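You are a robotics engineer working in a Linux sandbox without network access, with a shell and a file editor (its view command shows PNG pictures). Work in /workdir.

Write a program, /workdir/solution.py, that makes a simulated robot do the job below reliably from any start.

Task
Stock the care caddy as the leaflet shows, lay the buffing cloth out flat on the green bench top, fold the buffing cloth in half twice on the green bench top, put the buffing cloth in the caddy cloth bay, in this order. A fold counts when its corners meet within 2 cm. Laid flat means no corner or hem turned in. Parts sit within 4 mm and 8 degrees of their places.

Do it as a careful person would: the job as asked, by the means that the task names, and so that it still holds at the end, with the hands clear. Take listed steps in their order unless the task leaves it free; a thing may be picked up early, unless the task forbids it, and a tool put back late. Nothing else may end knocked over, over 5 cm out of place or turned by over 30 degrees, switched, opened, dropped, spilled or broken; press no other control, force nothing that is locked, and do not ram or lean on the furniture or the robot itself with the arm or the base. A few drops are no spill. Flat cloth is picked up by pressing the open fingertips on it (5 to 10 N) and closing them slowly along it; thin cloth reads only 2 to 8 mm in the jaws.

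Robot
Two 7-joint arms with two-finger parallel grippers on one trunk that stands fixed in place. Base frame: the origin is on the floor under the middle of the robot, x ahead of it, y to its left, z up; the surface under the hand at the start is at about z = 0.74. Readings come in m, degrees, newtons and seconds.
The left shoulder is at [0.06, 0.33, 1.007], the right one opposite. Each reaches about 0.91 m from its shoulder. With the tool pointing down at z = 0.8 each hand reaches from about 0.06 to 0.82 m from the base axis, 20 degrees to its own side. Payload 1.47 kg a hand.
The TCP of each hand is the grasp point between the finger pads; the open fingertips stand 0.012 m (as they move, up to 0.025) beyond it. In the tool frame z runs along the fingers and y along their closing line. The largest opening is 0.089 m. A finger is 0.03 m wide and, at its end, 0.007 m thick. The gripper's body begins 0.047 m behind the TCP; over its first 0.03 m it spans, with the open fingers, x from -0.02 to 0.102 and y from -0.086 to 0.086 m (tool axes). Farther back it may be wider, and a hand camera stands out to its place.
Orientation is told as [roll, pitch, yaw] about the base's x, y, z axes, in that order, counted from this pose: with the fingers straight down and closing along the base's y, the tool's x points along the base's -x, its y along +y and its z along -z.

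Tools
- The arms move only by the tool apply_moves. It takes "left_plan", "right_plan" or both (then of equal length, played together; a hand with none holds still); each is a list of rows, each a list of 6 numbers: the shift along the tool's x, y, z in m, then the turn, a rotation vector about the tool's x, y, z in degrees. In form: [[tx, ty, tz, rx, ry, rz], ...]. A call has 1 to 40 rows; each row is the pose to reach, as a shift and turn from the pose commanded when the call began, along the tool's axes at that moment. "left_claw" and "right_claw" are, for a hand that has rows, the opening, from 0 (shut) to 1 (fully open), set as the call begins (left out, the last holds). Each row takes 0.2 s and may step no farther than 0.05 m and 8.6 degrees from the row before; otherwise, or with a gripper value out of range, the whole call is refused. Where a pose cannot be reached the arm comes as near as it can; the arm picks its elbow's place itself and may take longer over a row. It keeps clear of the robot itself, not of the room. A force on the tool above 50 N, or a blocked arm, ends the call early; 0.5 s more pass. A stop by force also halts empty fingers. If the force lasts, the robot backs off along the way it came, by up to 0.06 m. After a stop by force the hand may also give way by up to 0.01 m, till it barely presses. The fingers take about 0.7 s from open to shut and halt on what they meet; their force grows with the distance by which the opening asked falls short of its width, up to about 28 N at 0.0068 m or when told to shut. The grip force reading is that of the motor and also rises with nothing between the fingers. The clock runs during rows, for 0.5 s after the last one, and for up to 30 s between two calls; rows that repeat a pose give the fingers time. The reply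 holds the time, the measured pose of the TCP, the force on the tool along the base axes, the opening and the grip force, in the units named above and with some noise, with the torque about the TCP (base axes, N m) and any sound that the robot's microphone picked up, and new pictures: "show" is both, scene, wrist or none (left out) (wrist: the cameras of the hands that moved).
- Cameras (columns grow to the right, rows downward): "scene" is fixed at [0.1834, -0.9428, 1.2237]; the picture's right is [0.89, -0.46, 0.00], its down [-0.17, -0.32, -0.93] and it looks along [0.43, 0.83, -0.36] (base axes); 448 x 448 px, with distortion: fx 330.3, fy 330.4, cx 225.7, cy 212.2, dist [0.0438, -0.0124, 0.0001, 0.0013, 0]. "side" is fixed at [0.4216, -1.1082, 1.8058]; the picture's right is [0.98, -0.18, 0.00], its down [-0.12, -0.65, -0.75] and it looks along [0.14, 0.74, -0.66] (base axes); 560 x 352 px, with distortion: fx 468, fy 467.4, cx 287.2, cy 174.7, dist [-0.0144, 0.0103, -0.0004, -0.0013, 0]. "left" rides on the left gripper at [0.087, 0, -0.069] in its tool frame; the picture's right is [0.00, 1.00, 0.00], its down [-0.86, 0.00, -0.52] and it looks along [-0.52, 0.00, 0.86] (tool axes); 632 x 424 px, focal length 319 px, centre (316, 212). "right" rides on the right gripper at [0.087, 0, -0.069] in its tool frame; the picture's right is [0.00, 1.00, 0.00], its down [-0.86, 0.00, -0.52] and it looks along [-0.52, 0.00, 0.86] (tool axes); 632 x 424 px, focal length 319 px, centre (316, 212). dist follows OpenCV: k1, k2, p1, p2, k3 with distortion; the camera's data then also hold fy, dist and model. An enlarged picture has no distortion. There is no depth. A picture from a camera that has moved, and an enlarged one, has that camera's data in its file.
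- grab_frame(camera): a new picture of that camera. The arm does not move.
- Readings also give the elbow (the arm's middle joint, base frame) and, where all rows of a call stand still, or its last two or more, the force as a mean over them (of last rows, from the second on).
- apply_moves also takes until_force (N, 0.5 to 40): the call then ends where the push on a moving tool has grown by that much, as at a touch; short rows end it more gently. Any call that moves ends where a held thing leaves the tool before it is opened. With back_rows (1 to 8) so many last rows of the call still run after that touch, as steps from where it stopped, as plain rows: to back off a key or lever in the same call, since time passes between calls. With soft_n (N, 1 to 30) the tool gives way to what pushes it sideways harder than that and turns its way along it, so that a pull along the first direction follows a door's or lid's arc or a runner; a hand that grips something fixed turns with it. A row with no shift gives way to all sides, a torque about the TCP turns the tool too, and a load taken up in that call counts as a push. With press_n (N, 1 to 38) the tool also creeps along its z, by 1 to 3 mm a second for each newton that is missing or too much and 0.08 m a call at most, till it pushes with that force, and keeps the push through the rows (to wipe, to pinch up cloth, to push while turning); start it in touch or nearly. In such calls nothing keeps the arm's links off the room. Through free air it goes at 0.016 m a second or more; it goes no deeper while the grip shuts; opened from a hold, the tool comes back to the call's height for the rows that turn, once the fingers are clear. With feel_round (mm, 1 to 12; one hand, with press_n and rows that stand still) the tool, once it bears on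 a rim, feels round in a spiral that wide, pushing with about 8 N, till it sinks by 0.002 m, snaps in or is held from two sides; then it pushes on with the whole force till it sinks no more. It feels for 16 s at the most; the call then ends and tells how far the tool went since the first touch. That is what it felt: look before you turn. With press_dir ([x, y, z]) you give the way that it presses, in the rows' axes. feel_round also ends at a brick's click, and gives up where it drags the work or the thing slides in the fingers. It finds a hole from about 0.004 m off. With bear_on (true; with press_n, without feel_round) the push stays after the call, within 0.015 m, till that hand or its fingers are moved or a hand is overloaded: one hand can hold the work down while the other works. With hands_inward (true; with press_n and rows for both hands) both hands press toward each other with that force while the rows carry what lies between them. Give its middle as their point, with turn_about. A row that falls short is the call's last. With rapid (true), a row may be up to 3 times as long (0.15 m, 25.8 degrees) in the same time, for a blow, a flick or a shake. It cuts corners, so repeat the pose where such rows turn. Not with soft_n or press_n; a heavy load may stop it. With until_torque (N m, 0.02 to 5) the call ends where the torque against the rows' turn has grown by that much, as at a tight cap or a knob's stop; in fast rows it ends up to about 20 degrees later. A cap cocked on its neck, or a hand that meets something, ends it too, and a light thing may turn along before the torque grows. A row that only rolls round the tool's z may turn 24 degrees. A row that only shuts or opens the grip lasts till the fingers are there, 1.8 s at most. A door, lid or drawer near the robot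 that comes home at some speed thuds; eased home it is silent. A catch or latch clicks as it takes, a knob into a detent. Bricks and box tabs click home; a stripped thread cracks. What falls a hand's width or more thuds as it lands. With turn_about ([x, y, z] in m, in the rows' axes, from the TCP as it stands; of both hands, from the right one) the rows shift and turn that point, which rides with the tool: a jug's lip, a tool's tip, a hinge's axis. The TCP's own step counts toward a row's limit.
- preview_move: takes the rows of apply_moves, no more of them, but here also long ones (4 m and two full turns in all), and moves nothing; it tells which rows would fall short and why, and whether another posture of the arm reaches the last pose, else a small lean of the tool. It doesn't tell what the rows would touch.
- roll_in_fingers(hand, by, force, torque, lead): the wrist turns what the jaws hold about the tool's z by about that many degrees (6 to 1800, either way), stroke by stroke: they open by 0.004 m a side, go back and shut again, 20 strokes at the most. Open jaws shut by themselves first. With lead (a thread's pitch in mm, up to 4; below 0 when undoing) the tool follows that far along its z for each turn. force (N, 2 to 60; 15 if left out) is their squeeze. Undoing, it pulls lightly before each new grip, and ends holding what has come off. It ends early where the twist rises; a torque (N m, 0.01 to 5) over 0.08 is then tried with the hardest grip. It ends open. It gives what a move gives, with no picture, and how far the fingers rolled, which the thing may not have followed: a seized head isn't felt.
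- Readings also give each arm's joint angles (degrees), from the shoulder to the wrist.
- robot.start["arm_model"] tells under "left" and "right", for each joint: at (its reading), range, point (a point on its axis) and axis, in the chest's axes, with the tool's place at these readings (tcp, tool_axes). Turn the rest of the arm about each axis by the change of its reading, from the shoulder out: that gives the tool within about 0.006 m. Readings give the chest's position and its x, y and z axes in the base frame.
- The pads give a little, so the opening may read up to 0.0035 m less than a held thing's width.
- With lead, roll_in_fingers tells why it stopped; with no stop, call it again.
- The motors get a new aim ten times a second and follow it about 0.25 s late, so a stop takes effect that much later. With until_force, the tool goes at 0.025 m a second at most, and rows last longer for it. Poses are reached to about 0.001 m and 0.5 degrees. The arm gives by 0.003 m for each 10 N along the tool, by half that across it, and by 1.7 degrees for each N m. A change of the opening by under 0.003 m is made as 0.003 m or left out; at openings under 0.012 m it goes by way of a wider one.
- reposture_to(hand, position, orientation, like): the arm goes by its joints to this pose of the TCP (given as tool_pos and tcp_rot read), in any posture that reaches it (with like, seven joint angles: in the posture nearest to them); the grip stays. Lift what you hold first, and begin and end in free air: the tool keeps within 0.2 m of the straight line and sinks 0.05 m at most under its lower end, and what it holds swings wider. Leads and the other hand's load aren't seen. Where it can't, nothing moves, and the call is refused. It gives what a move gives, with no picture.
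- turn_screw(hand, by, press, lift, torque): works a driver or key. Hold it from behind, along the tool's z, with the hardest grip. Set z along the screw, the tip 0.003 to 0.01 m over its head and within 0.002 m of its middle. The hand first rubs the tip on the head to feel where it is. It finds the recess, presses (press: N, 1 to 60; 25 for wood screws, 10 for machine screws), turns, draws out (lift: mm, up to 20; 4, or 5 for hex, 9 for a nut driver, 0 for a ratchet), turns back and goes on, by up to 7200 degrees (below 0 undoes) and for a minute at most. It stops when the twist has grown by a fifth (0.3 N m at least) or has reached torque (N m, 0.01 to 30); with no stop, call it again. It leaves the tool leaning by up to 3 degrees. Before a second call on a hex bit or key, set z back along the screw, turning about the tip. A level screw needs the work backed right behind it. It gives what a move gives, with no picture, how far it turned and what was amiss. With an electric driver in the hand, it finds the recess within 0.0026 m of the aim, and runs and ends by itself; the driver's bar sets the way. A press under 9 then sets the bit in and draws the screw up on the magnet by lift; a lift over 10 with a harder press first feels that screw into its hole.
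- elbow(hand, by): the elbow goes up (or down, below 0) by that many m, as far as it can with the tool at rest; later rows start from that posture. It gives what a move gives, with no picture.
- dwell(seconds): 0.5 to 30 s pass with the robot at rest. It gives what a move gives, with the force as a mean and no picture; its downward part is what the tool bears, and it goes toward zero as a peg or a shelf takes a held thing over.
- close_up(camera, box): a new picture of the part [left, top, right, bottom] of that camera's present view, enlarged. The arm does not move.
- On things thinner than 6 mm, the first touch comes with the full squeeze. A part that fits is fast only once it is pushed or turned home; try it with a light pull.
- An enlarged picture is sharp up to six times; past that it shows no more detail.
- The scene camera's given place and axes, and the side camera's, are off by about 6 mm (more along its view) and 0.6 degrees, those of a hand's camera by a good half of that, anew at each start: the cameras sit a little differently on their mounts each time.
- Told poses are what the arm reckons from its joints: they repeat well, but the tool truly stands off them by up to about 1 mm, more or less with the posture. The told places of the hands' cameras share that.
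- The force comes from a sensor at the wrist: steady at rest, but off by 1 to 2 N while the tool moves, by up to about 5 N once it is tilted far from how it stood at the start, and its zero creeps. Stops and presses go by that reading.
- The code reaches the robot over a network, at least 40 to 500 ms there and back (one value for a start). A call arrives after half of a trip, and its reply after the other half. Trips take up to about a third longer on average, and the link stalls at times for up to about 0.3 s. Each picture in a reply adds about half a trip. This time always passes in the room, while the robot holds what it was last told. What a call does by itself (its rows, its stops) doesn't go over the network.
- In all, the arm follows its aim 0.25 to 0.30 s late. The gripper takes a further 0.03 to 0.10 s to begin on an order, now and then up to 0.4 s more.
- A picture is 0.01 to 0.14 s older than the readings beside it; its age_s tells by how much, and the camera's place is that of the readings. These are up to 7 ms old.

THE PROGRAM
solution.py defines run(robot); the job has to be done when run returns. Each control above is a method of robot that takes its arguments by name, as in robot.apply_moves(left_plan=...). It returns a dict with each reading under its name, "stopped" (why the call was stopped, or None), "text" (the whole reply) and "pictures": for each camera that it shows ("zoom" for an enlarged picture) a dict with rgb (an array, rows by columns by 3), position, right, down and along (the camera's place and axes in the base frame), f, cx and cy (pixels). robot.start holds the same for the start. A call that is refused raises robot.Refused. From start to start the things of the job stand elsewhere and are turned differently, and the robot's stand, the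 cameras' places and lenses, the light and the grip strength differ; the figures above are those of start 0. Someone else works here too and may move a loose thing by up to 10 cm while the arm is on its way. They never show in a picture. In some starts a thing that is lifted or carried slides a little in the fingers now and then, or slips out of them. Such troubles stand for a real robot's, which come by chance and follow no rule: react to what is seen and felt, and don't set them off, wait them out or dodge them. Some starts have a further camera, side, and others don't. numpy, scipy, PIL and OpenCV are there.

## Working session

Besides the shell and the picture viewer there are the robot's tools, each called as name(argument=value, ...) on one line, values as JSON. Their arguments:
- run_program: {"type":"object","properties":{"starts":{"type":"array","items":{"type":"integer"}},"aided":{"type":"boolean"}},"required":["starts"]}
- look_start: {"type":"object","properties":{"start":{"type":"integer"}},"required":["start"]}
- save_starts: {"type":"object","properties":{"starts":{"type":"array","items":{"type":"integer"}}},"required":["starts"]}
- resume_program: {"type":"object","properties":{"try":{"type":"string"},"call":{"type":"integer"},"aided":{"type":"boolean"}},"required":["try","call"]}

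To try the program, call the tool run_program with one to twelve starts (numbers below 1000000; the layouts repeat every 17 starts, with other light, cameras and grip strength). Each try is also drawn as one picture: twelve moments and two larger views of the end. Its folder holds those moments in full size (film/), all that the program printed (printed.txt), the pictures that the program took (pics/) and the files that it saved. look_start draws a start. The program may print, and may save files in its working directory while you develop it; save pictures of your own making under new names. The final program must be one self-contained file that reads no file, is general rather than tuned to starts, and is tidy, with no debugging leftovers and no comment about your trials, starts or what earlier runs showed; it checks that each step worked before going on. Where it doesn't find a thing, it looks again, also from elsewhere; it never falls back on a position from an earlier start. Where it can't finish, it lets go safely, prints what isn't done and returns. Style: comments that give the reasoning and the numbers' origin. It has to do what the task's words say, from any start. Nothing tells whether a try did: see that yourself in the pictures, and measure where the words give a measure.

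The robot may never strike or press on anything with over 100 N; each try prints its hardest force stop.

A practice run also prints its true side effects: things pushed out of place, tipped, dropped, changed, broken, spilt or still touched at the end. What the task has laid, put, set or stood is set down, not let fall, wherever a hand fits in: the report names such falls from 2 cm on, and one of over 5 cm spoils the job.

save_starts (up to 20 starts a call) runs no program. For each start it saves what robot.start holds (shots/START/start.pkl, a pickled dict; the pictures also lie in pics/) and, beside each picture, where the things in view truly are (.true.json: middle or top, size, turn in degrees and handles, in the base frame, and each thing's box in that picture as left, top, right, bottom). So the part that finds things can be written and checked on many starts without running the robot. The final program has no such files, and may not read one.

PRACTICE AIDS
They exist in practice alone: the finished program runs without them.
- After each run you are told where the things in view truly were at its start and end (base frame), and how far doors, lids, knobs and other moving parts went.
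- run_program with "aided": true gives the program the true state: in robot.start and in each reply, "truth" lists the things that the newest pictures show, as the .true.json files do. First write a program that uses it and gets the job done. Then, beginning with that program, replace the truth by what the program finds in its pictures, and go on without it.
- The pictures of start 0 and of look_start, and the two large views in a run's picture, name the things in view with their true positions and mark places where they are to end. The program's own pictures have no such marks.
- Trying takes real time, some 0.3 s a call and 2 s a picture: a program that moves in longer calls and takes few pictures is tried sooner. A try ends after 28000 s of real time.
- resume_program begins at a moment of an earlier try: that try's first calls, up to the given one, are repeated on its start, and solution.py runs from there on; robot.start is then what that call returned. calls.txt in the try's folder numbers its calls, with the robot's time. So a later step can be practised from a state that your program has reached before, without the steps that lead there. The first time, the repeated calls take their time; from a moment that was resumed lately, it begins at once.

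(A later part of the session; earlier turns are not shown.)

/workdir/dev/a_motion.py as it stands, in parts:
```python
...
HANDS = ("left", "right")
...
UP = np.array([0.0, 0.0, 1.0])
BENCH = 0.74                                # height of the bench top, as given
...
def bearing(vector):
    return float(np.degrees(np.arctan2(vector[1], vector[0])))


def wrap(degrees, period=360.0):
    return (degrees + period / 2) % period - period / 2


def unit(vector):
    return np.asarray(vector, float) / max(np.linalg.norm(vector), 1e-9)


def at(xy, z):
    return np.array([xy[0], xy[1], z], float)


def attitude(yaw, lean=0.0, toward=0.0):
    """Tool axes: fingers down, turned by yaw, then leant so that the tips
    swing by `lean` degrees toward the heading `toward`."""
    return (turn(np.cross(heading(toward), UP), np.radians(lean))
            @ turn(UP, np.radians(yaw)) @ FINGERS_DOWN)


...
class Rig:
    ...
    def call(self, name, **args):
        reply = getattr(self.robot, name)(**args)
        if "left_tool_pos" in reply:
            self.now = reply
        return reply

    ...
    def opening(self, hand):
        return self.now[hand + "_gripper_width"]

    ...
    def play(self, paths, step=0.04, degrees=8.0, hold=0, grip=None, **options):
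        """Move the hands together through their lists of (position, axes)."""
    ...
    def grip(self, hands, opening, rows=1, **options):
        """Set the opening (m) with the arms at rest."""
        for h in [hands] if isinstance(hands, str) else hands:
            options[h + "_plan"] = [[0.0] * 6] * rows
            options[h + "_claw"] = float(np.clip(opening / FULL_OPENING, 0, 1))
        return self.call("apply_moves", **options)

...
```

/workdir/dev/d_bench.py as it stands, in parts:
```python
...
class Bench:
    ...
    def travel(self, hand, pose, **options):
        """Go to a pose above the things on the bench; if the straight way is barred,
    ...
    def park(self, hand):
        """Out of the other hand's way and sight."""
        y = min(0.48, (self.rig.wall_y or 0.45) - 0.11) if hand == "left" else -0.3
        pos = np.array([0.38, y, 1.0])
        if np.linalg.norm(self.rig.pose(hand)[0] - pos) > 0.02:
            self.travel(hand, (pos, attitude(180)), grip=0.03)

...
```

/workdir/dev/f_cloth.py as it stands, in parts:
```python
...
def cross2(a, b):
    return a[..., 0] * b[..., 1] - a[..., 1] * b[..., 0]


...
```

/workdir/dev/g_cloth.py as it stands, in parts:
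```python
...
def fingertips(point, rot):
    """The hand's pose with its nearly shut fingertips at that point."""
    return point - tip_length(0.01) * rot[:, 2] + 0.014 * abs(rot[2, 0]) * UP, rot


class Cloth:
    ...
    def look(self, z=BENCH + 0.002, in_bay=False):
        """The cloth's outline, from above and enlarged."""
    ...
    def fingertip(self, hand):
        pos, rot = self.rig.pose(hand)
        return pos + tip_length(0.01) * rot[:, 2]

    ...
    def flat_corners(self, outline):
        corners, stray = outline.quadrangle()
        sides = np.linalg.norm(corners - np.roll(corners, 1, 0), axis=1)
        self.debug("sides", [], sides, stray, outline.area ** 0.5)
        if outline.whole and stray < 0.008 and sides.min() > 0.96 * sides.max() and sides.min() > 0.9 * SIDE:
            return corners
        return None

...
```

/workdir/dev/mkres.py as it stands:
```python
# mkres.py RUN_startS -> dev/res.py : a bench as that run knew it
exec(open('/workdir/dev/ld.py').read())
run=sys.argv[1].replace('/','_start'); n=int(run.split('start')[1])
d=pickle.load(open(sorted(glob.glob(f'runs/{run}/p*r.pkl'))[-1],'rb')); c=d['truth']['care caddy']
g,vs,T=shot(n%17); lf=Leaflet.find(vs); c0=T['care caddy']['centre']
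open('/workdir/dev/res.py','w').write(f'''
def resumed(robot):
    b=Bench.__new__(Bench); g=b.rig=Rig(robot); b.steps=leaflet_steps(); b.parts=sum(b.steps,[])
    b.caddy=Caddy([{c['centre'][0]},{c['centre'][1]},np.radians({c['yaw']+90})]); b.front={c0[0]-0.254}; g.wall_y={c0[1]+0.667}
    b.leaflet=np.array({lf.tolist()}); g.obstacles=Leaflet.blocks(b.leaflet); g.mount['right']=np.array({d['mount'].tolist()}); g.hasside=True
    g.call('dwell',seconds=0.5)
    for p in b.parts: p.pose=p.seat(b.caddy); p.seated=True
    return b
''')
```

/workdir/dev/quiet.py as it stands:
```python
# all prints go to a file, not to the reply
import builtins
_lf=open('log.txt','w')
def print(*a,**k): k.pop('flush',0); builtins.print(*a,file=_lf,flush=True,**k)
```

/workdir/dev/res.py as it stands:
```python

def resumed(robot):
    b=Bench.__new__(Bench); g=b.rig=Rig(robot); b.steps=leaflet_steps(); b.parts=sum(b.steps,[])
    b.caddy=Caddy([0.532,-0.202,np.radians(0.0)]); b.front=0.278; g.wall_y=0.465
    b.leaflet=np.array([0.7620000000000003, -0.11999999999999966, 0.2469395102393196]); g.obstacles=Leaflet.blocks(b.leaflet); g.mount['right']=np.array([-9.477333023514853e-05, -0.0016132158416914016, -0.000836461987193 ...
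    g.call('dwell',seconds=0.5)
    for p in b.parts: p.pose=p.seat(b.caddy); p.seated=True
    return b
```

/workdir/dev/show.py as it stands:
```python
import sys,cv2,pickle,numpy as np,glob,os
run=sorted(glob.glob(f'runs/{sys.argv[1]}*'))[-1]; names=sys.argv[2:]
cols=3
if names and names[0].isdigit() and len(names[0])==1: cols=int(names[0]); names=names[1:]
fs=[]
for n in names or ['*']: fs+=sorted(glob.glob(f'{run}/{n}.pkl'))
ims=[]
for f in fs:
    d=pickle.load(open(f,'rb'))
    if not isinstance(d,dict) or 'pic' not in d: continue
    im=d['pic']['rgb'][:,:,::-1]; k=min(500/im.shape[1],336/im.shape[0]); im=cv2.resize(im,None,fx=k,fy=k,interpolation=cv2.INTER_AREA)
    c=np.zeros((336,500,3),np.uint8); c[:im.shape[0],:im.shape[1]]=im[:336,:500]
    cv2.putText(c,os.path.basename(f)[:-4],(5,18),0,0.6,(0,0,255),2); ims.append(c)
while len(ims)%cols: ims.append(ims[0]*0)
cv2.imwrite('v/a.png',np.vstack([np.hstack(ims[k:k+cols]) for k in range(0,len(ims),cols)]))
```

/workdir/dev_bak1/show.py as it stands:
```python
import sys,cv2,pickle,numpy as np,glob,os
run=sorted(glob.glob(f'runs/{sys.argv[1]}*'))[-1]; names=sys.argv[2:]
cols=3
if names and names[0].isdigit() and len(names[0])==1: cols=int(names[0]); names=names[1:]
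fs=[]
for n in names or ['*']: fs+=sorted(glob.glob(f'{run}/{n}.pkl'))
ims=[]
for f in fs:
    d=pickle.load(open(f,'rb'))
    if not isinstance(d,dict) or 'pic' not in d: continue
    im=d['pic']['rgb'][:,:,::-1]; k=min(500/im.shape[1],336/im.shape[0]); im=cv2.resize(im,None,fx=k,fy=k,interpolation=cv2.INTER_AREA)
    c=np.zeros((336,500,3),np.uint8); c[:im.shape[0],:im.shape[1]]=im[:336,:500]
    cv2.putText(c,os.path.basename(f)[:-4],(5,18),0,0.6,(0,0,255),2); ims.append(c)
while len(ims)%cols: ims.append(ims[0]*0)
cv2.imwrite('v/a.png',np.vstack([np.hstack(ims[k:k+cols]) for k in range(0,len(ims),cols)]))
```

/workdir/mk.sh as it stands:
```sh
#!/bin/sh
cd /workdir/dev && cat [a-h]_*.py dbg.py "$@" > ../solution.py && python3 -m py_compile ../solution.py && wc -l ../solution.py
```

View /workdir/v/a.png

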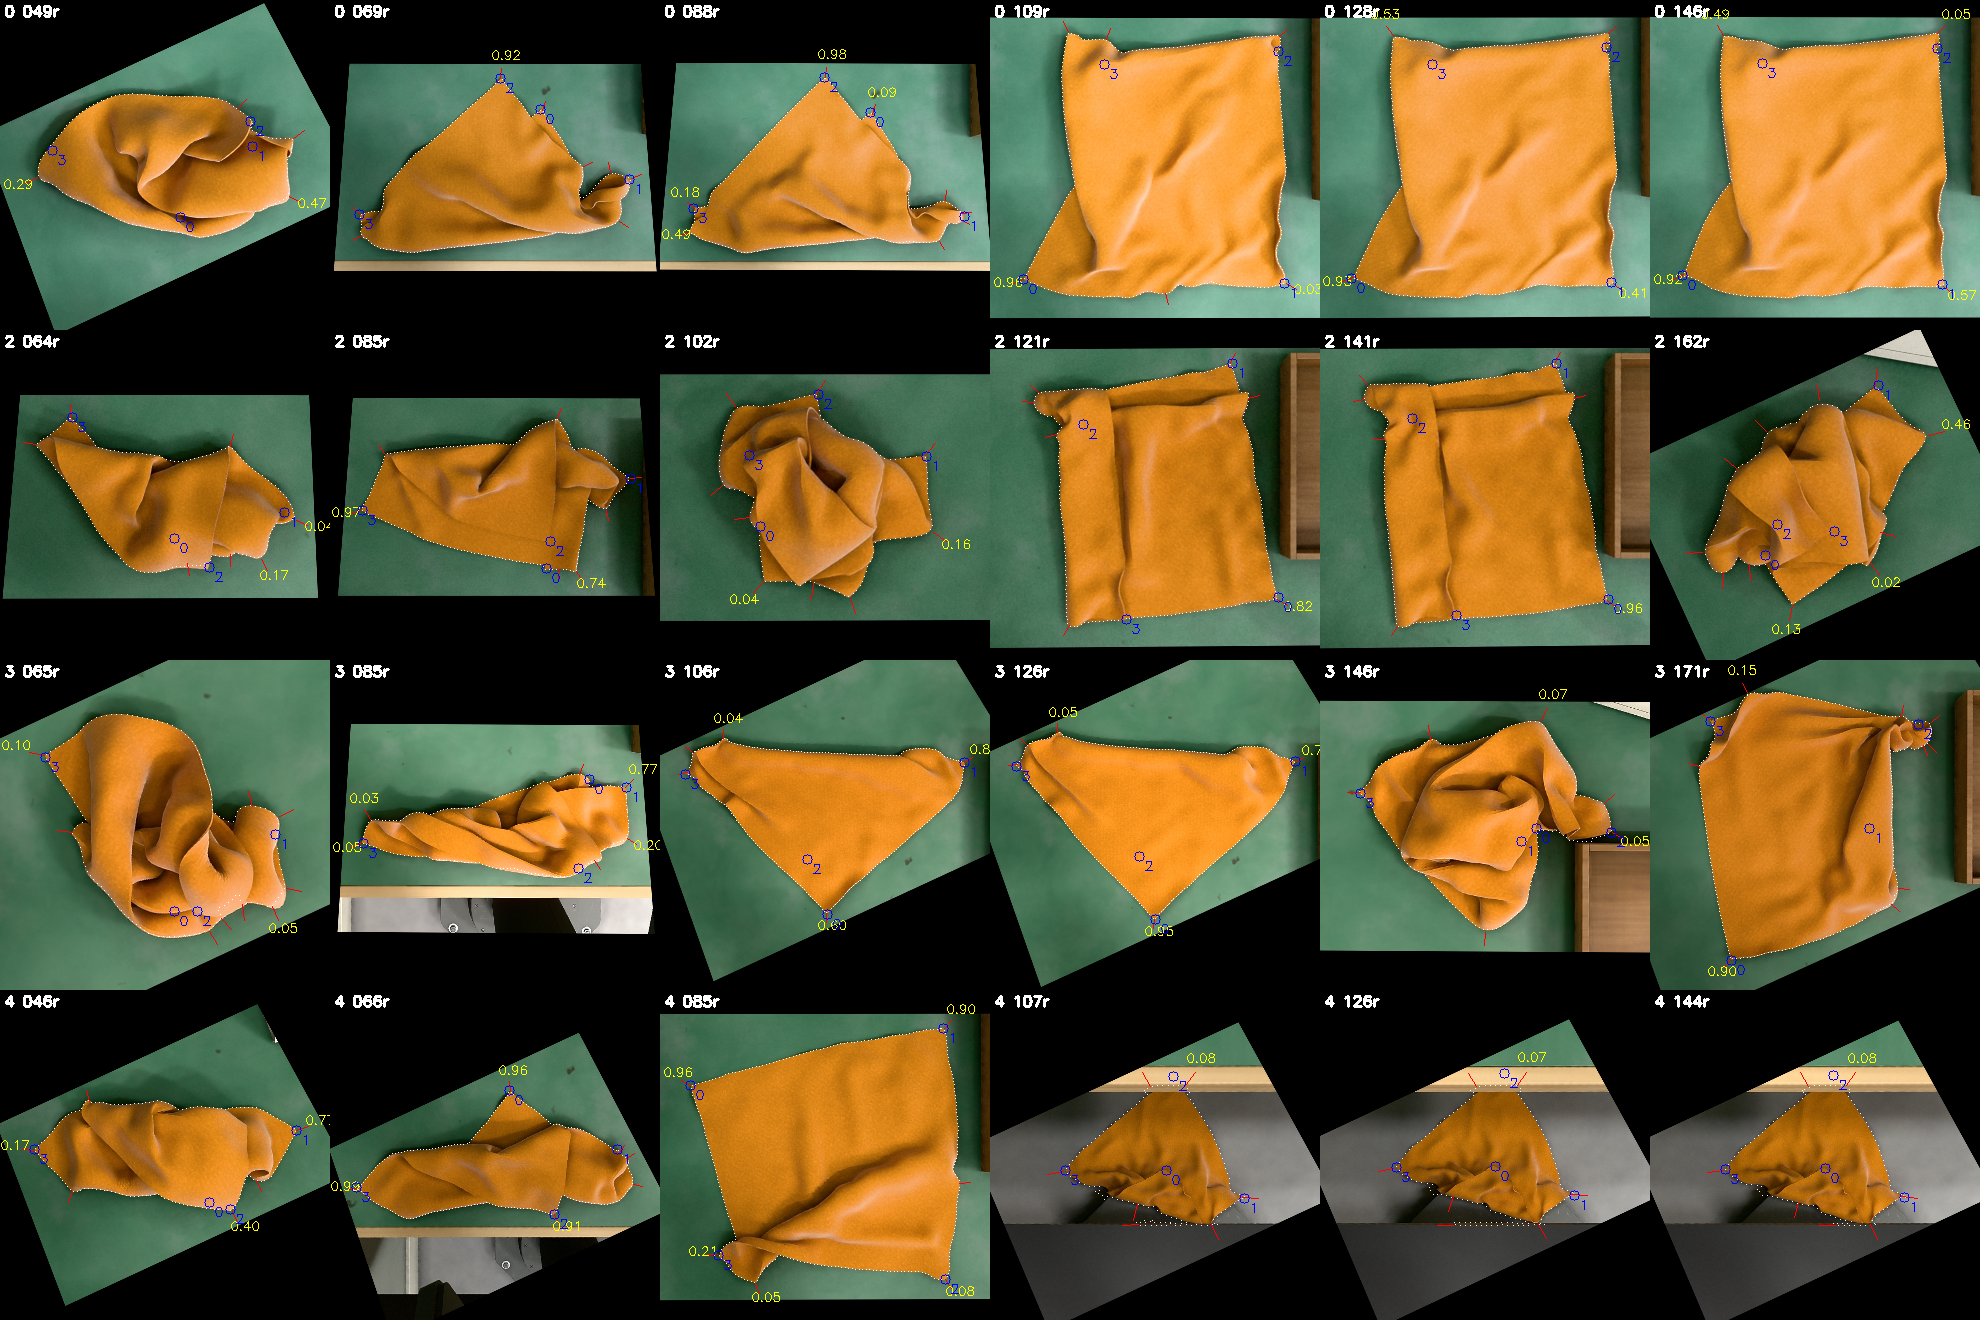

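```bash
cd /workdir; for s in 2 3 5 7 11 12; do echo "=== $s"; sed -n '/CLOTH/,$p' runs/021_start$s/log.txt | grep -E "chose|shut|carried|stretched|trail|truth|Failed|!" | sed -E 's/ sw-?[0-9]+//g; s/ F\[[^]]*\]//g; s/t=[0-9]+ //' | cut -c1-130; done; python3 dev/story.py 021/5 021/7 021/11 021/12
```

```text
=== 2
    truth [[478, 229, 741], [504, 122, 741], [451, 195, 745], [596, 329, 741]] 0.23 0.792
#64 chose [570, 364, 742] [458, 144, 742] [2, 167] [0, 90000]
#72 shut r[489, 148, 748] yaw243 ln10 w5.3 l[560, 334, 743] yaw153 ln0 w4.3
#73 carried l[323, 211, 1034] yaw180 ln10 w4.0 r[322, 16, 1034] yaw270 ln9 w5.3
#74 stretched l[323, 249, 1035] yaw180 ln10 w4.0 r[323, 17, 1035] yaw270 ln10 w4.3
#75 carried l[632, 241, 744] yaw180 ln0 w4.0 r[634, 15, 749] yaw270 ln10 w4.3
    truth [[523, 75, 742], [625, -19, 745], [554, 71, 744], [589, 282, 743]] 0.36 0.776
#85 chose [589, 284, 742] [520, 42, 742] [969, 736] [0, 0]
#93 shut r[536, 65, 743] yaw164 ln1 w0.8 l[591, 256, 742] yaw164 ln0 w2.4
#94 carried l[676, 215, 1030] yaw180 ln0 w2.4 r[677, 16, 1034] yaw178 ln20 w0.4
    truth [[671, 238, 741], [723, 112, 746], [771, 194, 741], [715, 237, 778]] 0.18 0.8
#102 chose [762, 257, 742] [667, 107, 742] [0, 158] [90000, 90000]
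#108 shut r[691, 136, 749] yaw58 ln30 w3.2 l[737, 249, 744] yaw238 ln10 w6.5
#109 carried l[322, 139, 1037] yaw270 ln30 w2.9 r[323, 15, 1034] yaw90 ln10 w3.2
#110 stretched l[323, 201, 1040] yaw270 ln30 w2.9 r[323, 16, 1035] yaw90 ln10 w3.2
#111 carried l[633, 199, 749] yaw270 ln10 w2.9 r[633, 17, 748] yaw90 ln10 w3.2
    truth [[437, -33, 741], [681, 16, 742], [618, 171, 741], [418, 125, 754]] 0.58 0.778
#121 chose [607, 198, 742] [435, -32, 742] [0, 822] [0, 0]
#129 shut r[453, -9, 742] yaw143 ln0 w0.0 l[619, 190, 745] yaw143 ln0 w4.0
    truth [[434, -38, 742], [682, 16, 741], [623, 167, 743], [420, 120, 754]] 0.59 0.765
#141 chose [406, 182, 742] [432, -37, 742] [4, 957] [0, 0]
#148 shut r[441, -11, 742] yaw187 ln0 w0.8 l[422, 162, 743] yaw187 ln0 w2.9
#149 carried l[677, 185, 1030] yaw180 ln0 w2.9 r[678, 16, 1034] yaw179 ln19 w0.4
    truth [[667, 226, 742], [796, 140, 741], [691, 217, 741], [679, 173, 777]] 0.18 0.803
#163 trail [742, 129, 740]
#169 shut l[744, 128, 744] yaw238 ln1 w2.9
#170 carried l[469, 288, 746] yaw180 ln0 w2.9
    raise Failed("the cloth does not lie flat")
<run_path>.Failed: the cloth does not lie flat
=== 3
    truth [[511, 191, 741], [570, 113, 741], [512, 174, 767], [630, 291, 741]] 0.23 0.814
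#65 chose [631, 291, 742] [514, 115, 742] [95, 48] [0, 90000]
#74 shut r[533, 146, 751] yaw56 ln30 w7.5 l[619, 262, 742] yaw146 ln0 w3.6
#75 carried l[641, 158, 1030] yaw180 ln0 w2.9 r[642, 16, 1033] yaw90 ln10 w3.9
#76 stretched l[642, 221, 1032] yaw180 ln0 w3.9 r[642, 17, 1032] yaw90 ln10 w3.9
#77 carried l[332, 216, 745] yaw180 ln0 w3.1 r[334, 18, 752] yaw90 ln11 w4.7
    truth [[402, 11, 741], [394, -27, 748], [307, 26, 752], [332, 260, 743]] 0.23 0.789
#85 chose [358, 253, 742] [393, -28, 742] [27, 769] [0, 45000]
#92 shut r[370, -6, 744] yaw232 ln0 w3.1 l[346, 230, 742] yaw187 ln0 w4.4
#93 carried l[289, 249, 1037] yaw181 ln20 w3.9 r[290, 15, 1032] yaw225 ln0 w2.1
#94 stretched l[291, 360, 1039] yaw181 ln20 w3.9 r[290, 17, 1032] yaw225 ln0 w2.3
#95 carried l[597, 355, 744] yaw180 ln0 w3.9 r[598, 17, 745] yaw225 ln0 w2.3
    truth [[413, 187, 749], [617, 1, 743], [486, 214, 741], [601, 379, 741]] 0.56 0.764
#106 chose [413, 188, 742] [617, 1, 742] [597, 816] [45000, 45000]
#114 shut r[613, 26, 742] yaw183 ln0 w2.3 l[442, 188, 741] yaw273 ln0 w0.0
    truth [[404, 186, 747], [617, -3, 743], [489, 208, 741], [611, 375, 741]] 0.6 0.765
#126 chose [403, 188, 742] [618, -4, 742] [950, 748] [45000, 45000]
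#132 shut r[615, 25, 742] yaw183 ln0 w2.3 l[433, 187, 741] yaw273 ln0 w1.6
#133 carried l[643, 254, 1032] yaw225 ln1 w0.0 r[642, 16, 1030] yaw135 ln9 w2.3
    truth [[646, 0, 748], [634, 13, 745], [642, -68, 741], [677, 159, 741]] 0.28 0.792
#146 chose [678, 158, 742] [668, -62, 742] [12, 2] [0, 90000]
#154 shut r[672, -27, 746] yaw87 ln10 w6.0 l[680, 124, 742] yaw177 ln0 w2.9
#155 carried l[290, 163, 1036] yaw182 ln20 w2.9 r[290, 15, 1037] yaw90 ln20 w2.9
#156 stretched l[290, 205, 1037] yaw182 ln20 w2.9 r[290, 15, 1038] yaw90 ln20 w2.9
#157 carried l[597, 201, 745] yaw180 ln0 w2.9 r[599, 17, 750] yaw90 ln10 w2.9
    truth [[348, 211, 750], [491, 60, 745], [607, 5, 741], [610, 235, 742]] 0.62 0.777
#171 chose [642, 194, 742] [425, 27, 742] [146, 1] [45000, 45000]
    raise Failed(f"there is no clear way for the {' and '.join(paths)} arm")
<run_path>.Failed: there is no clear way for the left arm
=== 5
    truth [[437, 175, 741], [488, 110, 741], [421, 150, 763], [538, 288, 744]] 0.21 0.792
#48 chose [534, 334, 742] [505, 97, 742] [0, 0] [0, 90000]
#56 shut r[485, 118, 745] yaw83 ln10 w3.2 l[527, 304, 744] yaw173 ln0 w4.8
#57 carried l[289, 253, 1034] yaw180 ln10 w4.4 r[290, 68, 1039] yaw89 ln30 w2.1
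#58 stretched l[290, 345, 1036] yaw180 ln10 w4.4 r[290, 69, 1039] yaw89 ln30 w2.1
#60 carried l[598, 341, 745] yaw180 ln0 w4.8 r[598, 66, 748] yaw90 ln10 w2.1
    truth [[385, 205, 746], [621, 39, 757], [463, 207, 742], [610, 328, 741]] 0.54 0.775
#68 chose [384, 205, 742] [627, 32, 742] [952, 8] [0, 0]
#77 shut r[608, 52, 744] yaw235 ln0 w2.8 l[412, 201, 742] yaw235 ln0 w1.2
#78 carried l[641, 309, 1032] yaw180 ln0 w0.0 r[641, 65, 1032] yaw180 ln10 w2.3
    truth [[622, 104, 743], [656, 63, 768], [666, 131, 742], [702, 164, 751]] 0.23 0.796
#92 trail [709, 134, 740]
#98 shut l[709, 132, 743] yaw191 ln0 w2.8
#99 carried l[435, 341, 743] yaw180 ln0 w2.8
    truth [[403, 84, 742], [587, 80, 741], [335, 185, 741], [420, 373, 750]] 0.49 0.784
#109 chose [419, 376, 742] [403, 82, 742] [928, 892] [0, 0]
#117 shut r[414, 108, 742] yaw177 ln1 w0.0 l[423, 348, 742] yaw176 ln0 w4.4
    truth [[402, 82, 743], [587, 78, 743], [343, 180, 741], [417, 373, 746]] 0.47 0.783
#129 chose [417, 376, 742] [402, 80, 742] [609, 900] [0, 0]
#135 shut r[414, 105, 743] yaw177 ln1 w1.6 l[421, 349, 742] yaw177 ln0 w2.8
#136 carried l[643, 308, 1031] yaw180 ln0 w2.8 r[643, 65, 1033] yaw180 ln10 w0.0
    truth [[597, 327, 741], [628, 193, 747], [629, 246, 763], [622, 284, 794]] 0.23 0.795
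#150 trail [651, 219, 740]
#155 shut l[652, 220, 744] yaw143 ln0 w8.7
#156 carried l[439, 337, 750] yaw180 ln1 w3.7
    raise Failed("the cloth does not lie flat")
<run_path>.Failed: the cloth does not lie flat
=== 7
    truth [[408, 250, 741], [428, 142, 741], [392, 236, 796], [547, 356, 741]] 0.23 0.812
#56 chose [547, 356, 742] [447, 141, 742] [919, 0] [0, 90000]
#65 shut r[436, 170, 749] yaw65 ln30 w3.7 l[534, 328, 742] yaw155 ln0 w3.0
#66 carried l[289, 301, 1036] yaw180 ln10 w3.0 r[290, 118, 1038] yaw89 ln30 w3.3
#67 stretched l[291, 481, 1037] yaw180 ln10 w3.0 r[290, 118, 1037] yaw89 ln30 w3.0
#69 carried l[598, 478, 745] yaw180 ln0 w3.0 r[598, 117, 747] yaw90 ln10 w3.0
    truth [[397, 301, 742], [599, 93, 741], [453, 312, 741], [600, 494, 741]] 0.56 0.761
#77 chose [397, 300, 742] [598, 92, 742] [991, 941] [45000, 45000]
#86 shut r[600, 122, 743] yaw179 ln0 w3.3 l[426, 301, 742] yaw269 ln0 w0.0
    truth [[395, 302, 742], [602, 100, 741], [454, 303, 741], [607, 484, 741]] 0.56 0.765
#98 chose [395, 302, 742] [601, 99, 742] [944, 235] [45000, 45000]
#104 shut r[599, 127, 743] yaw180 ln0 w3.0 l[426, 302, 742] yaw270 ln0 w0.0
    truth [[408, 304, 742], [608, 100, 741], [456, 301, 741], [610, 480, 741]] 0.55 0.768
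#116 chose [407, 303, 742] [606, 99, 742] [981, 100] [45000, 45000]
#122 shut r[606, 124, 743] yaw179 ln0 w3.3 l[436, 301, 742] yaw269 ln0 w0.0
    truth [[411, 302, 742], [613, 97, 741], [458, 295, 741], [615, 472, 741]] 0.55 0.769
#134 chose [612, 472, 742] [410, 302, 742] [34, 804] [45000, 45000]
    raise Failed(f"there is no clear way for the {' and '.join(paths)} arm")
<run_path>.Failed: there is no clear way for the left arm
=== 11
    truth [[574, 296, 741], [619, 217, 741], [667, 203, 744], [677, 419, 742]] 0.27 0.79
#48 chose [677, 419, 742] [620, 217, 742] [55, 812] [0, 90000]
#55 shut r[627, 238, 750] yaw74 ln30 w2.4 l[669, 387, 744] yaw164 ln0 w3.6
#56 carried l[373, 272, 1031] yaw180 ln0 w2.7 r[374, 116, 1034] yaw90 ln20 w2.0
   ! 57 stopped in row 24 (right hand): the held thing left the tool; the commanded pose is now the measured one
#57 stretched l[373, 390, 1034] yaw180 ln0 w2.7 r[375, 116, 1034] yaw90 ln20 w0.0
    truth [[384, 358, 1], [351, 303, 1], [246, 282, 31], [221, 427, 1]] 0.32 0.047
#68 trail [223, 160, 740]
#74 shut l[219, 167, 727] yaw126 ln20 w0.0
    truth [[384, 358, 1], [351, 303, 1], [246, 282, 31], [221, 427, 1]] 0.32 0.047
#87 trail [207, 204, 740]
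#93 shut l[204, 213, 732] yaw108 ln30 w0.0
    truth [[384, 358, 1], [351, 303, 1], [246, 282, 31], [221, 427, 1]] 0.32 0.047
#109 trail [223, 194, 740]
#114 shut l[219, 200, 727] yaw126 ln20 w0.0
    truth [[384, 358, 1], [351, 303, 1], [246, 282, 31], [221, 427, 1]] 0.32 0.047
#127 trail [222, 164, 740]
#133 shut l[218, 171, 727] yaw126 ln20 w0.0
    truth [[384, 358, 1], [351, 303, 1], [246, 282, 31], [221, 427, 1]] 0.32 0.047
#150 trail [223, 199, 740]
#155 shut l[218, 204, 728] yaw126 ln20 w0.0
    raise Failed("the cloth does not lie flat")
<run_path>.Failed: the cloth does not lie flat
=== 12
    truth [[506, 347, 741], [600, 295, 741], [508, 337, 797], [563, 488, 741]] 0.19 0.807
#76 chose [592, 497, 742] [570, 272, 742] [124, 42] [90000, 90000]
#85 shut r[583, 310, 752] yaw264 ln30 w7.3 l[563, 480, 744] yaw264 ln10 w4.4
#86 carried l[289, 385, 1034] yaw270 ln10 w4.0 r[290, 216, 1033] yaw270 ln10 w6.4
#87 stretched l[290, 470, 1036] yaw270 ln10 w4.0 r[290, 217, 1033] yaw270 ln10 w6.4
#88 carried l[597, 466, 747] yaw270 ln10 w4.0 r[599, 216, 752] yaw270 ln20 w6.4
    truth [[442, 214, 741], [577, 201, 741], [622, 296, 742], [599, 453, 741]] 0.41 0.775
#101 chose [588, 465, 742] [443, 215, 742] [117, 963] [0, 0]
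#113 shut r[463, 236, 742] yaw150 ln0 w0.9 l[590, 440, 743] yaw150 ln0 w8.8
   ! 114 stopped in row 13 (right hand): the held thing left the tool; the commanded pose is now the measured one
#114 carried l[638, 453, 1010] yaw178 ln0 w7.9 r[624, 219, 1011] yaw175 ln26 w0.0
    truth [[596, 426, 741], [638, 441, 741], [633, 504, 742], [614, 485, 747]] 0.17 0.795
#128 trail [596, 472, 740]
#134 shut l[597, 471, 746] yaw215 ln0 w3.3
#135 carried l[435, 489, 745] yaw180 ln0 w3.3
    truth [[394, 287, 741], [461, 237, 753], [527, 358, 743], [447, 487, 741]] 0.4 0.779
#143 chose [436, 521, 742] [327, 264, 742] [111, 842] [0, 0]
#153 shut r[344, 285, 743] yaw157 ln0 w0.0 l[431, 499, 743] yaw157 ln0 w4.4
    truth [[392, 286, 741], [456, 242, 751], [525, 358, 743], [445, 489, 741]] 0.41 0.779
#165 chose [527, 359, 742] [341, 250, 742] [920, 25] [90000, 90000]
#173 shut r[348, 273, 748] yaw210 ln11 w4.4 l[505, 374, 743] yaw210 ln10 w0.0
    truth [[393, 288, 741], [455, 238, 748], [527, 356, 742], [445, 480, 741]] 0.4 0.778
#185 chose [476, 492, 742] [494, 226, 742] [32, 399] [0, 0]
#194 shut r[475, 252, 743] yaw184 ln0 w4.4 l[459, 477, 743] yaw184 ln0 w2.9
#195 carried l[288, 440, 1031] yaw180 ln0 w2.4 r[290, 215, 1030] yaw180 ln0 w4.0
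#196 stretched l[289, 504, 1034] yaw180 ln0 w2.4 r[289, 217, 1030] yaw180 ln0 w4.0
#197 carried l[599, 499, 746] yaw180 ln0 w2.9 r[598, 216, 750] yaw180 ln20 w4.0
    raise Failed("the cloth does not lie flat")
<run_path>.Failed: the cloth does not lie flat
23
```

View /workdir/v/a.png

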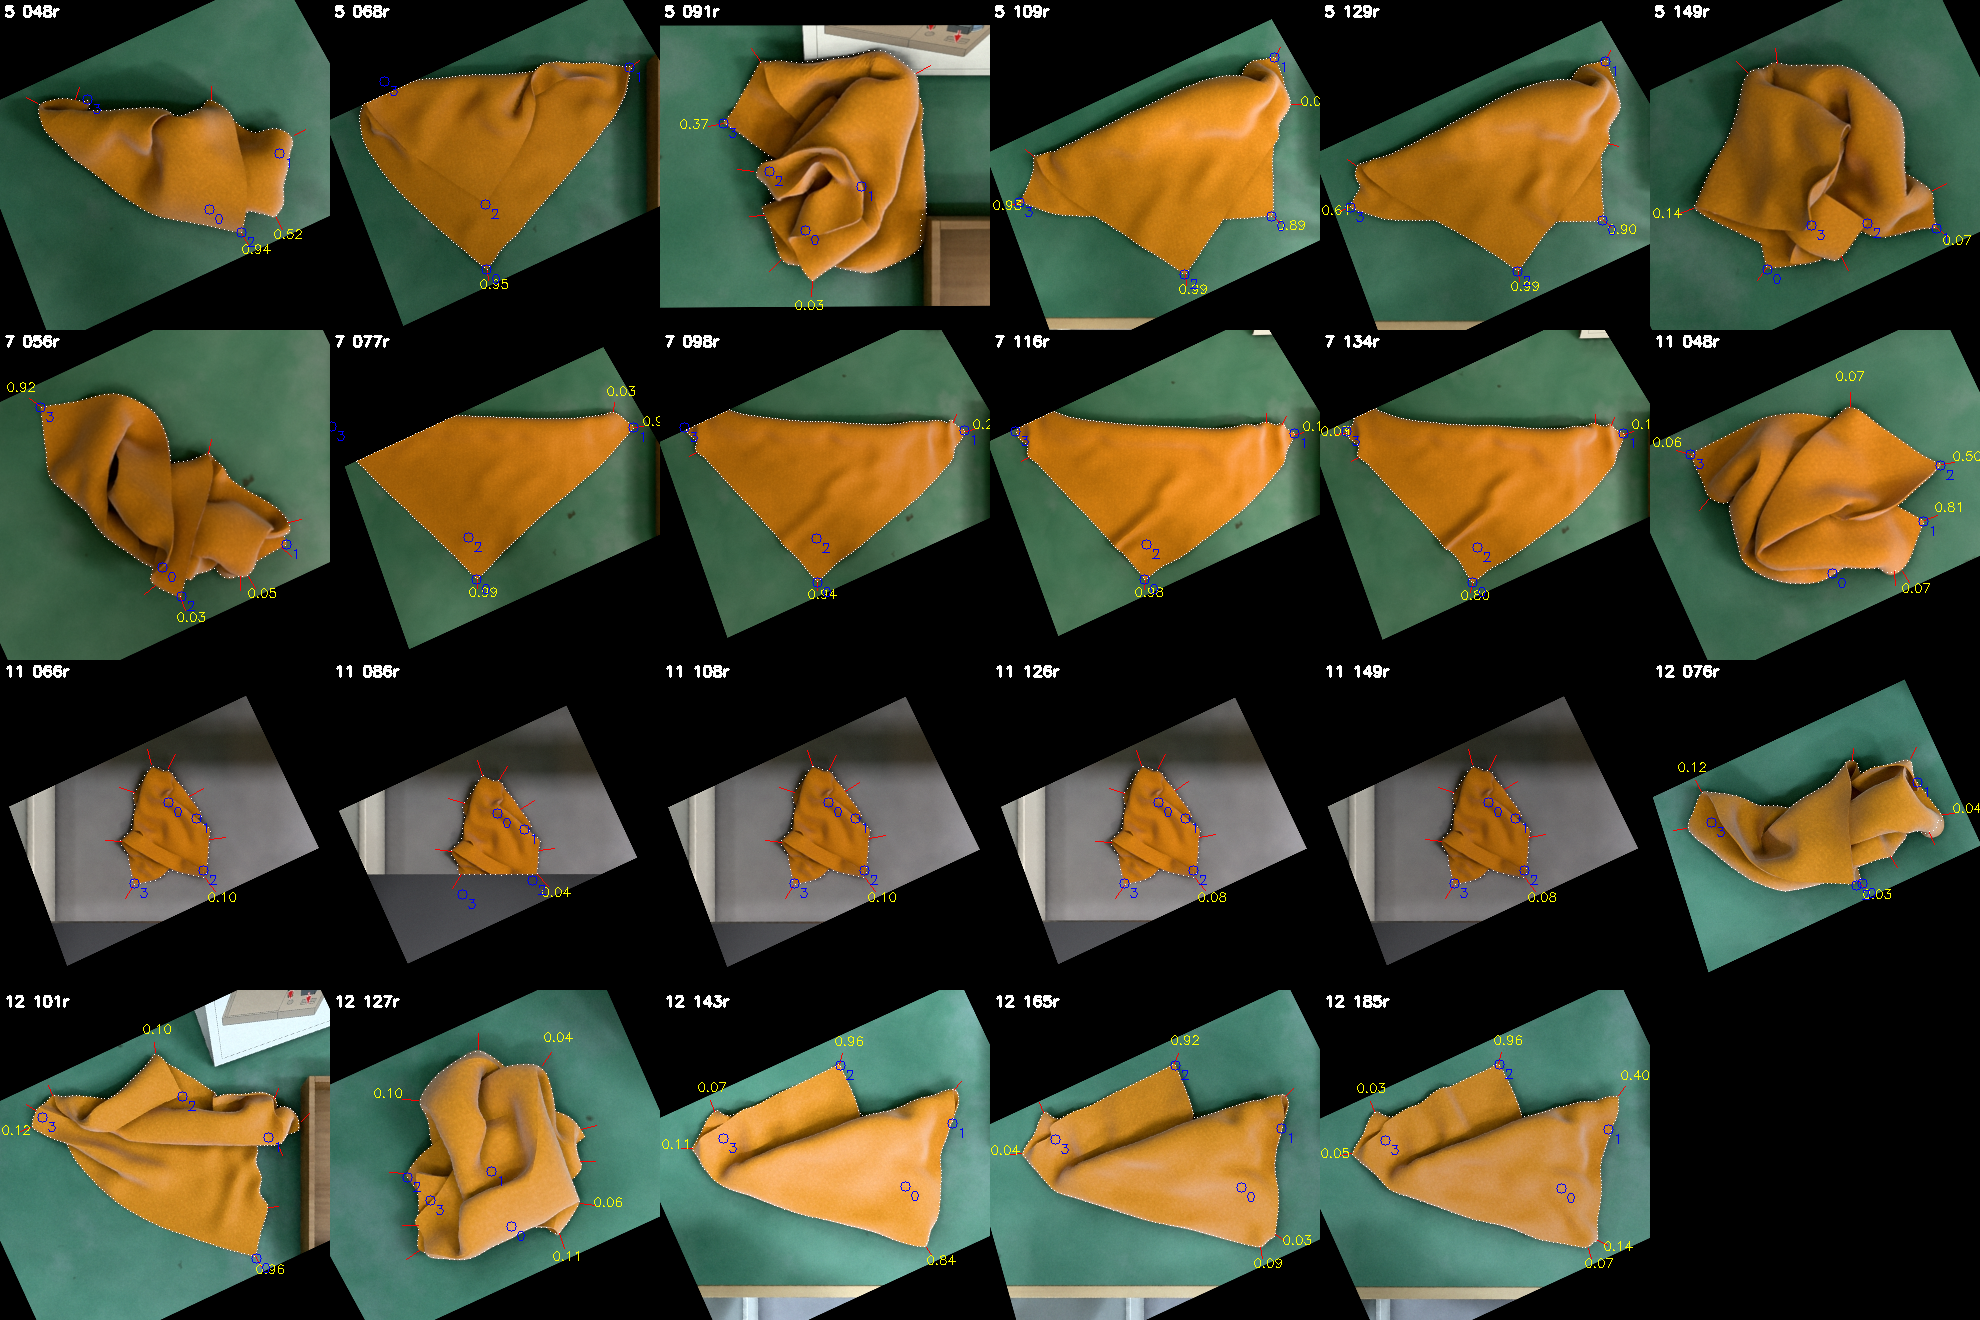

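```bash
cd /workdir; python3 dev/mkres.py 019/0; cat > dev/x3.py <<'EOF'
def wrist(g,tag,hands=HANDS):
    for h in hands:
        p=g.call('close_up',camera=h,box=[196,170,436,330])['pictures']['zoom']; pickle.dump(dict(pic=p),open(f'x{g.n:03d}_{tag}_{h[0]}.pkl','wb'))
def corners(g):
    g.call('grab_frame',camera='side'); t=g.truth['buffing cloth']; print('   truth',np.round(np.array(t['own_corners'])*1e3).astype(int).tolist(),t['lies_open']); return np.array(t['own_corners'])
def test(c,far,bite,margin,inset,press,steps,pics=True):
    g=c.rig; T=corners(g); order=np.argsort(T[:,0]); P=sorted(T[order[2:] if far else order[:2]],key=lambda p:-p[1]); body=T.mean(0); D={}
    for i,h in enumerate(HANDS):
        along=unit(at(P[1-i]-P[i],0)); across=np.cross(UP,along)*np.sign(cross2(along,body-P[i]))
        D[h]=fingertips(at(P[i]+(margin+bite/2)*along+inset*across,BENCH),attitude(wrap(bearing(along)+90,180)+180))
    up=lambda z:{h:[(p+z*UP,r)] for h,(p,r) in D.items()}
    g.play(up(0.05),grip=bite); g.play(up(0.012)); g.play(up(0.003),step=0.005,until_force=4)
    g.grip(HANDS,bite,rows=4,press_n=press)
    for w in steps: g.grip(HANDS,w,rows=2,press_n=press)
    g.grip(HANDS,0,rows=5,press_n=press); w0=[g.opening(h)*1e3 for h in HANDS]; z=[c.fingertip(h)[2]*1e3 for h in HANDS]
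    g.play(up(0.04),step=0.02); w1=[g.opening(h)*1e3 for h in HANDS]
    print(g.n,'far' if far else 'near',bite,margin,inset,press,steps,np.array(w0),np.array(w1),np.array(z))
    if pics: wrist(g,f'b{bite*1e3:.0f}')
    g.play(up(0.004),step=0.02); g.grip(HANDS,bite+0.005,rows=2); g.play(up(0.05))
def run(robot):
    b=resumed(robot); g=b.rig; c=Cloth(b); c.open=0
    try:
        b.park('left'); b.travel('right',(np.array([0.4,0.02,0.9]),attitude(180))); b.travel('left',(np.array([0.4,0.28,0.9]),attitude(180)))
        k=0
        for bite,margin,inset,press,steps in ((0.06,0.012,0.016,7,()),(0.045,0.012,0.016,7,()),(0.045,0.012,0.016,7,(0.034,0.024,0.014)),(0.03,0.012,0.016,7,(0.022,0.014)),(0.03,0.012,0.016,9.5,()),(0.045,0.007,0.012,5,())):
            for far in (0,1): test(c,far,bite,margin,inset,press,steps,pics=not far)
        o=c.look(); c.flat_corners(o)
    except Exception: print(traceback.format_exc()[-900:])
EOF
./mk.sh quiet.py r1.py c1.py res.py x3.py
```

```text
2216 ../solution.py
```

resume_program(try="019_start0", call=96, aided=true)

```text
start 0: the program ran to its end; ended at 390 s after 91 calls; force stops 0; side effects: none; picture: runs/022_start0/film.png
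truly, at the start (base frame, m): guitar polish bottle middle [0.393, -0.368, 0.796], turned -91.0 degrees; lemon oil bottle middle [0.301, -0.284, 0.789], turned 161.0 degrees; fret paste tin middle [0.343, -0.108, 0.753], turned 46.0 degrees; string cleaner stick middle [0.376, -0.269, 0.78], turned 45.0 degrees; fret eraser middle [0.445, 0.059, 0.754], turned -123.0 degrees; dusting brush middle [0.466, -0.008, 0.79], turned -83.0 degrees; buffing cloth middle [0.529, 0.203, 0.759], its own corners [[0.486, 0.209, 0.741], [0.553, 0.142, 0.741], [0.571, 0.149, 0.801], [0.549, 0.329, 0.742]], 25% lying open; green bench top top [0.678, 0.035, 0.74], turned 90.0 degrees; caddy cloth bay top [0.532, -0.136, 0.746], turned 90.0 degrees; care caddy middle [0.532, -0.202, 0.757], turned -90.0 degrees
truly, at the end (base frame, m): guitar polish bottle middle [0.393, -0.368, 0.796], turned -91.0 degrees; lemon oil bottle middle [0.301, -0.284, 0.789], turned 161.0 degrees; fret paste tin middle [0.343, -0.108, 0.753], turned 46.0 degrees; string cleaner stick middle [0.376, -0.269, 0.78], turned 45.0 degrees; fret eraser middle [0.466, -0.327, 0.774], turned -90.0 degrees; dusting brush middle [0.472, -0.26, 0.798], turned -83.0 degrees; buffing cloth middle [0.433, 0.124, 0.743], its own corners [[0.564, 0.03, 0.741], [0.321, 0.026, 0.741], [0.285, 0.255, 0.741], [0.551, 0.238, 0.741]], 88% lying open; green bench top top [0.678, 0.035, 0.74], turned 90.0 degrees; caddy cloth bay top [0.532, -0.136, 0.746], turned 90.0 degrees; care caddy middle [0.532, -0.202, 0.757], turned -90.0 degrees
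```

```bash
cd /workdir; cut -c1-200 runs/022_start0/log.txt; python3 dev/show.py 022_start0 4 'x*'
```

```text
   ! 3 the left forearm leant on something, up to 35 N
   ! 3 stopped (left hand): the arm was blocked; the commanded pose is now the measured one
   truth [[535, -6, 741], [298, -4, 741], [294, 256, 741], [581, 256, 741]] 0.85
11 near 0.06 0.012 0.016 7 () [3.2 3.6] [4.1 3.6] [741.2 742.6]
   truth [[540, -16, 741], [290, 8, 741], [291, 247, 741], [571, 259, 741]] 0.86
23 far 0.06 0.012 0.016 7 () [9.9 4.3] [9.9 4.3] [741.1 742. ]
   truth [[574, 2, 741], [299, 2, 741], [290, 262, 742], [563, 255, 741]] 0.86
33 near 0.045 0.012 0.016 7 () [7.6 4.3] [2.8 3.6] [741.6 742.4]
   truth [[570, -7, 741], [299, 33, 743], [285, 259, 742], [565, 271, 745]] 0.87
45 far 0.045 0.012 0.016 7 () [2.8 2.8] [2.8 3.2] [741.  741.7]
   truth [[577, 0, 741], [302, 29, 743], [289, 270, 743], [550, 245, 741]] 0.89
58 near 0.045 0.012 0.016 7 (0.034, 0.024, 0.014) [6.9 6. ] [8.4 6.9] [741.7 742.9]
   ! 62 right hand out of reach, approached as far as the arm can: row 1 (row 1: the arm can't take that pose from this posture; short by 0.0 m and 3.0 degrees)
   truth [[572, -9, 741], [312, 50, 741], [282, 265, 742], [542, 254, 741]] 0.88
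73 far 0.045 0.012 0.016 7 (0.034, 0.024, 0.014) [0.8 3.2] [0.8 3.6] [740.6 741.9]
   ! 74 stopped in row 2 (left hand): the held thing left the tool; the commanded pose is now the measured one
   truth [[569, 31, 741], [319, 34, 741], [304, 278, 741], [564, 233, 741]] 0.88
85 near 0.03 0.012 0.016 7 (0.022, 0.014) [2.4 2.8] [4.1 4.1] [741.3 742.8]
   truth [[564, 30, 741], [321, 26, 741], [285, 255, 741], [551, 238, 741]] 0.88
   WHY ['left', 'right'] [array([500., 219., 814.]), array([511.,  54., 813.])] [array([  5.,   5.,  10., 139.,  -2.,  36.,  20.]), array([ 43.,  29.,  -1., 104.,  -0.,  48.,  40.])] (np.float64(0.69)
Traceback (most recent call last):
  File "solution.py", line 2214, in run
    for far in (0,1): test(c,far,bite,margin,inset,press,steps,pics=not far)
                      ~~~~^^^^^^^^^^^^^^^^^^^^^^^^^^^^^^^^^^^^^^^^^^^^^^^^^^
  File "solution.py", line 2200, in test
    g.play(up(0.05),grip=bite); g.play(up(0.012)); g.play(up(0.003),step=0.005,until_force=4)
    ~~~~~~^^^^^^^^^^^^^^^^^^^^
  File "solution.py", line 2102, in play
    try: return super().play(paths,**k)
                ~~~~~~~~~~~~^^^^^^^^^^^
  File "solution.py", line 344, in play
    raise Failed(f"there is no clear way for the {' and '.join(paths)} arm")
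<run_path>.Failed: there is no clear way for the left and right arm
```

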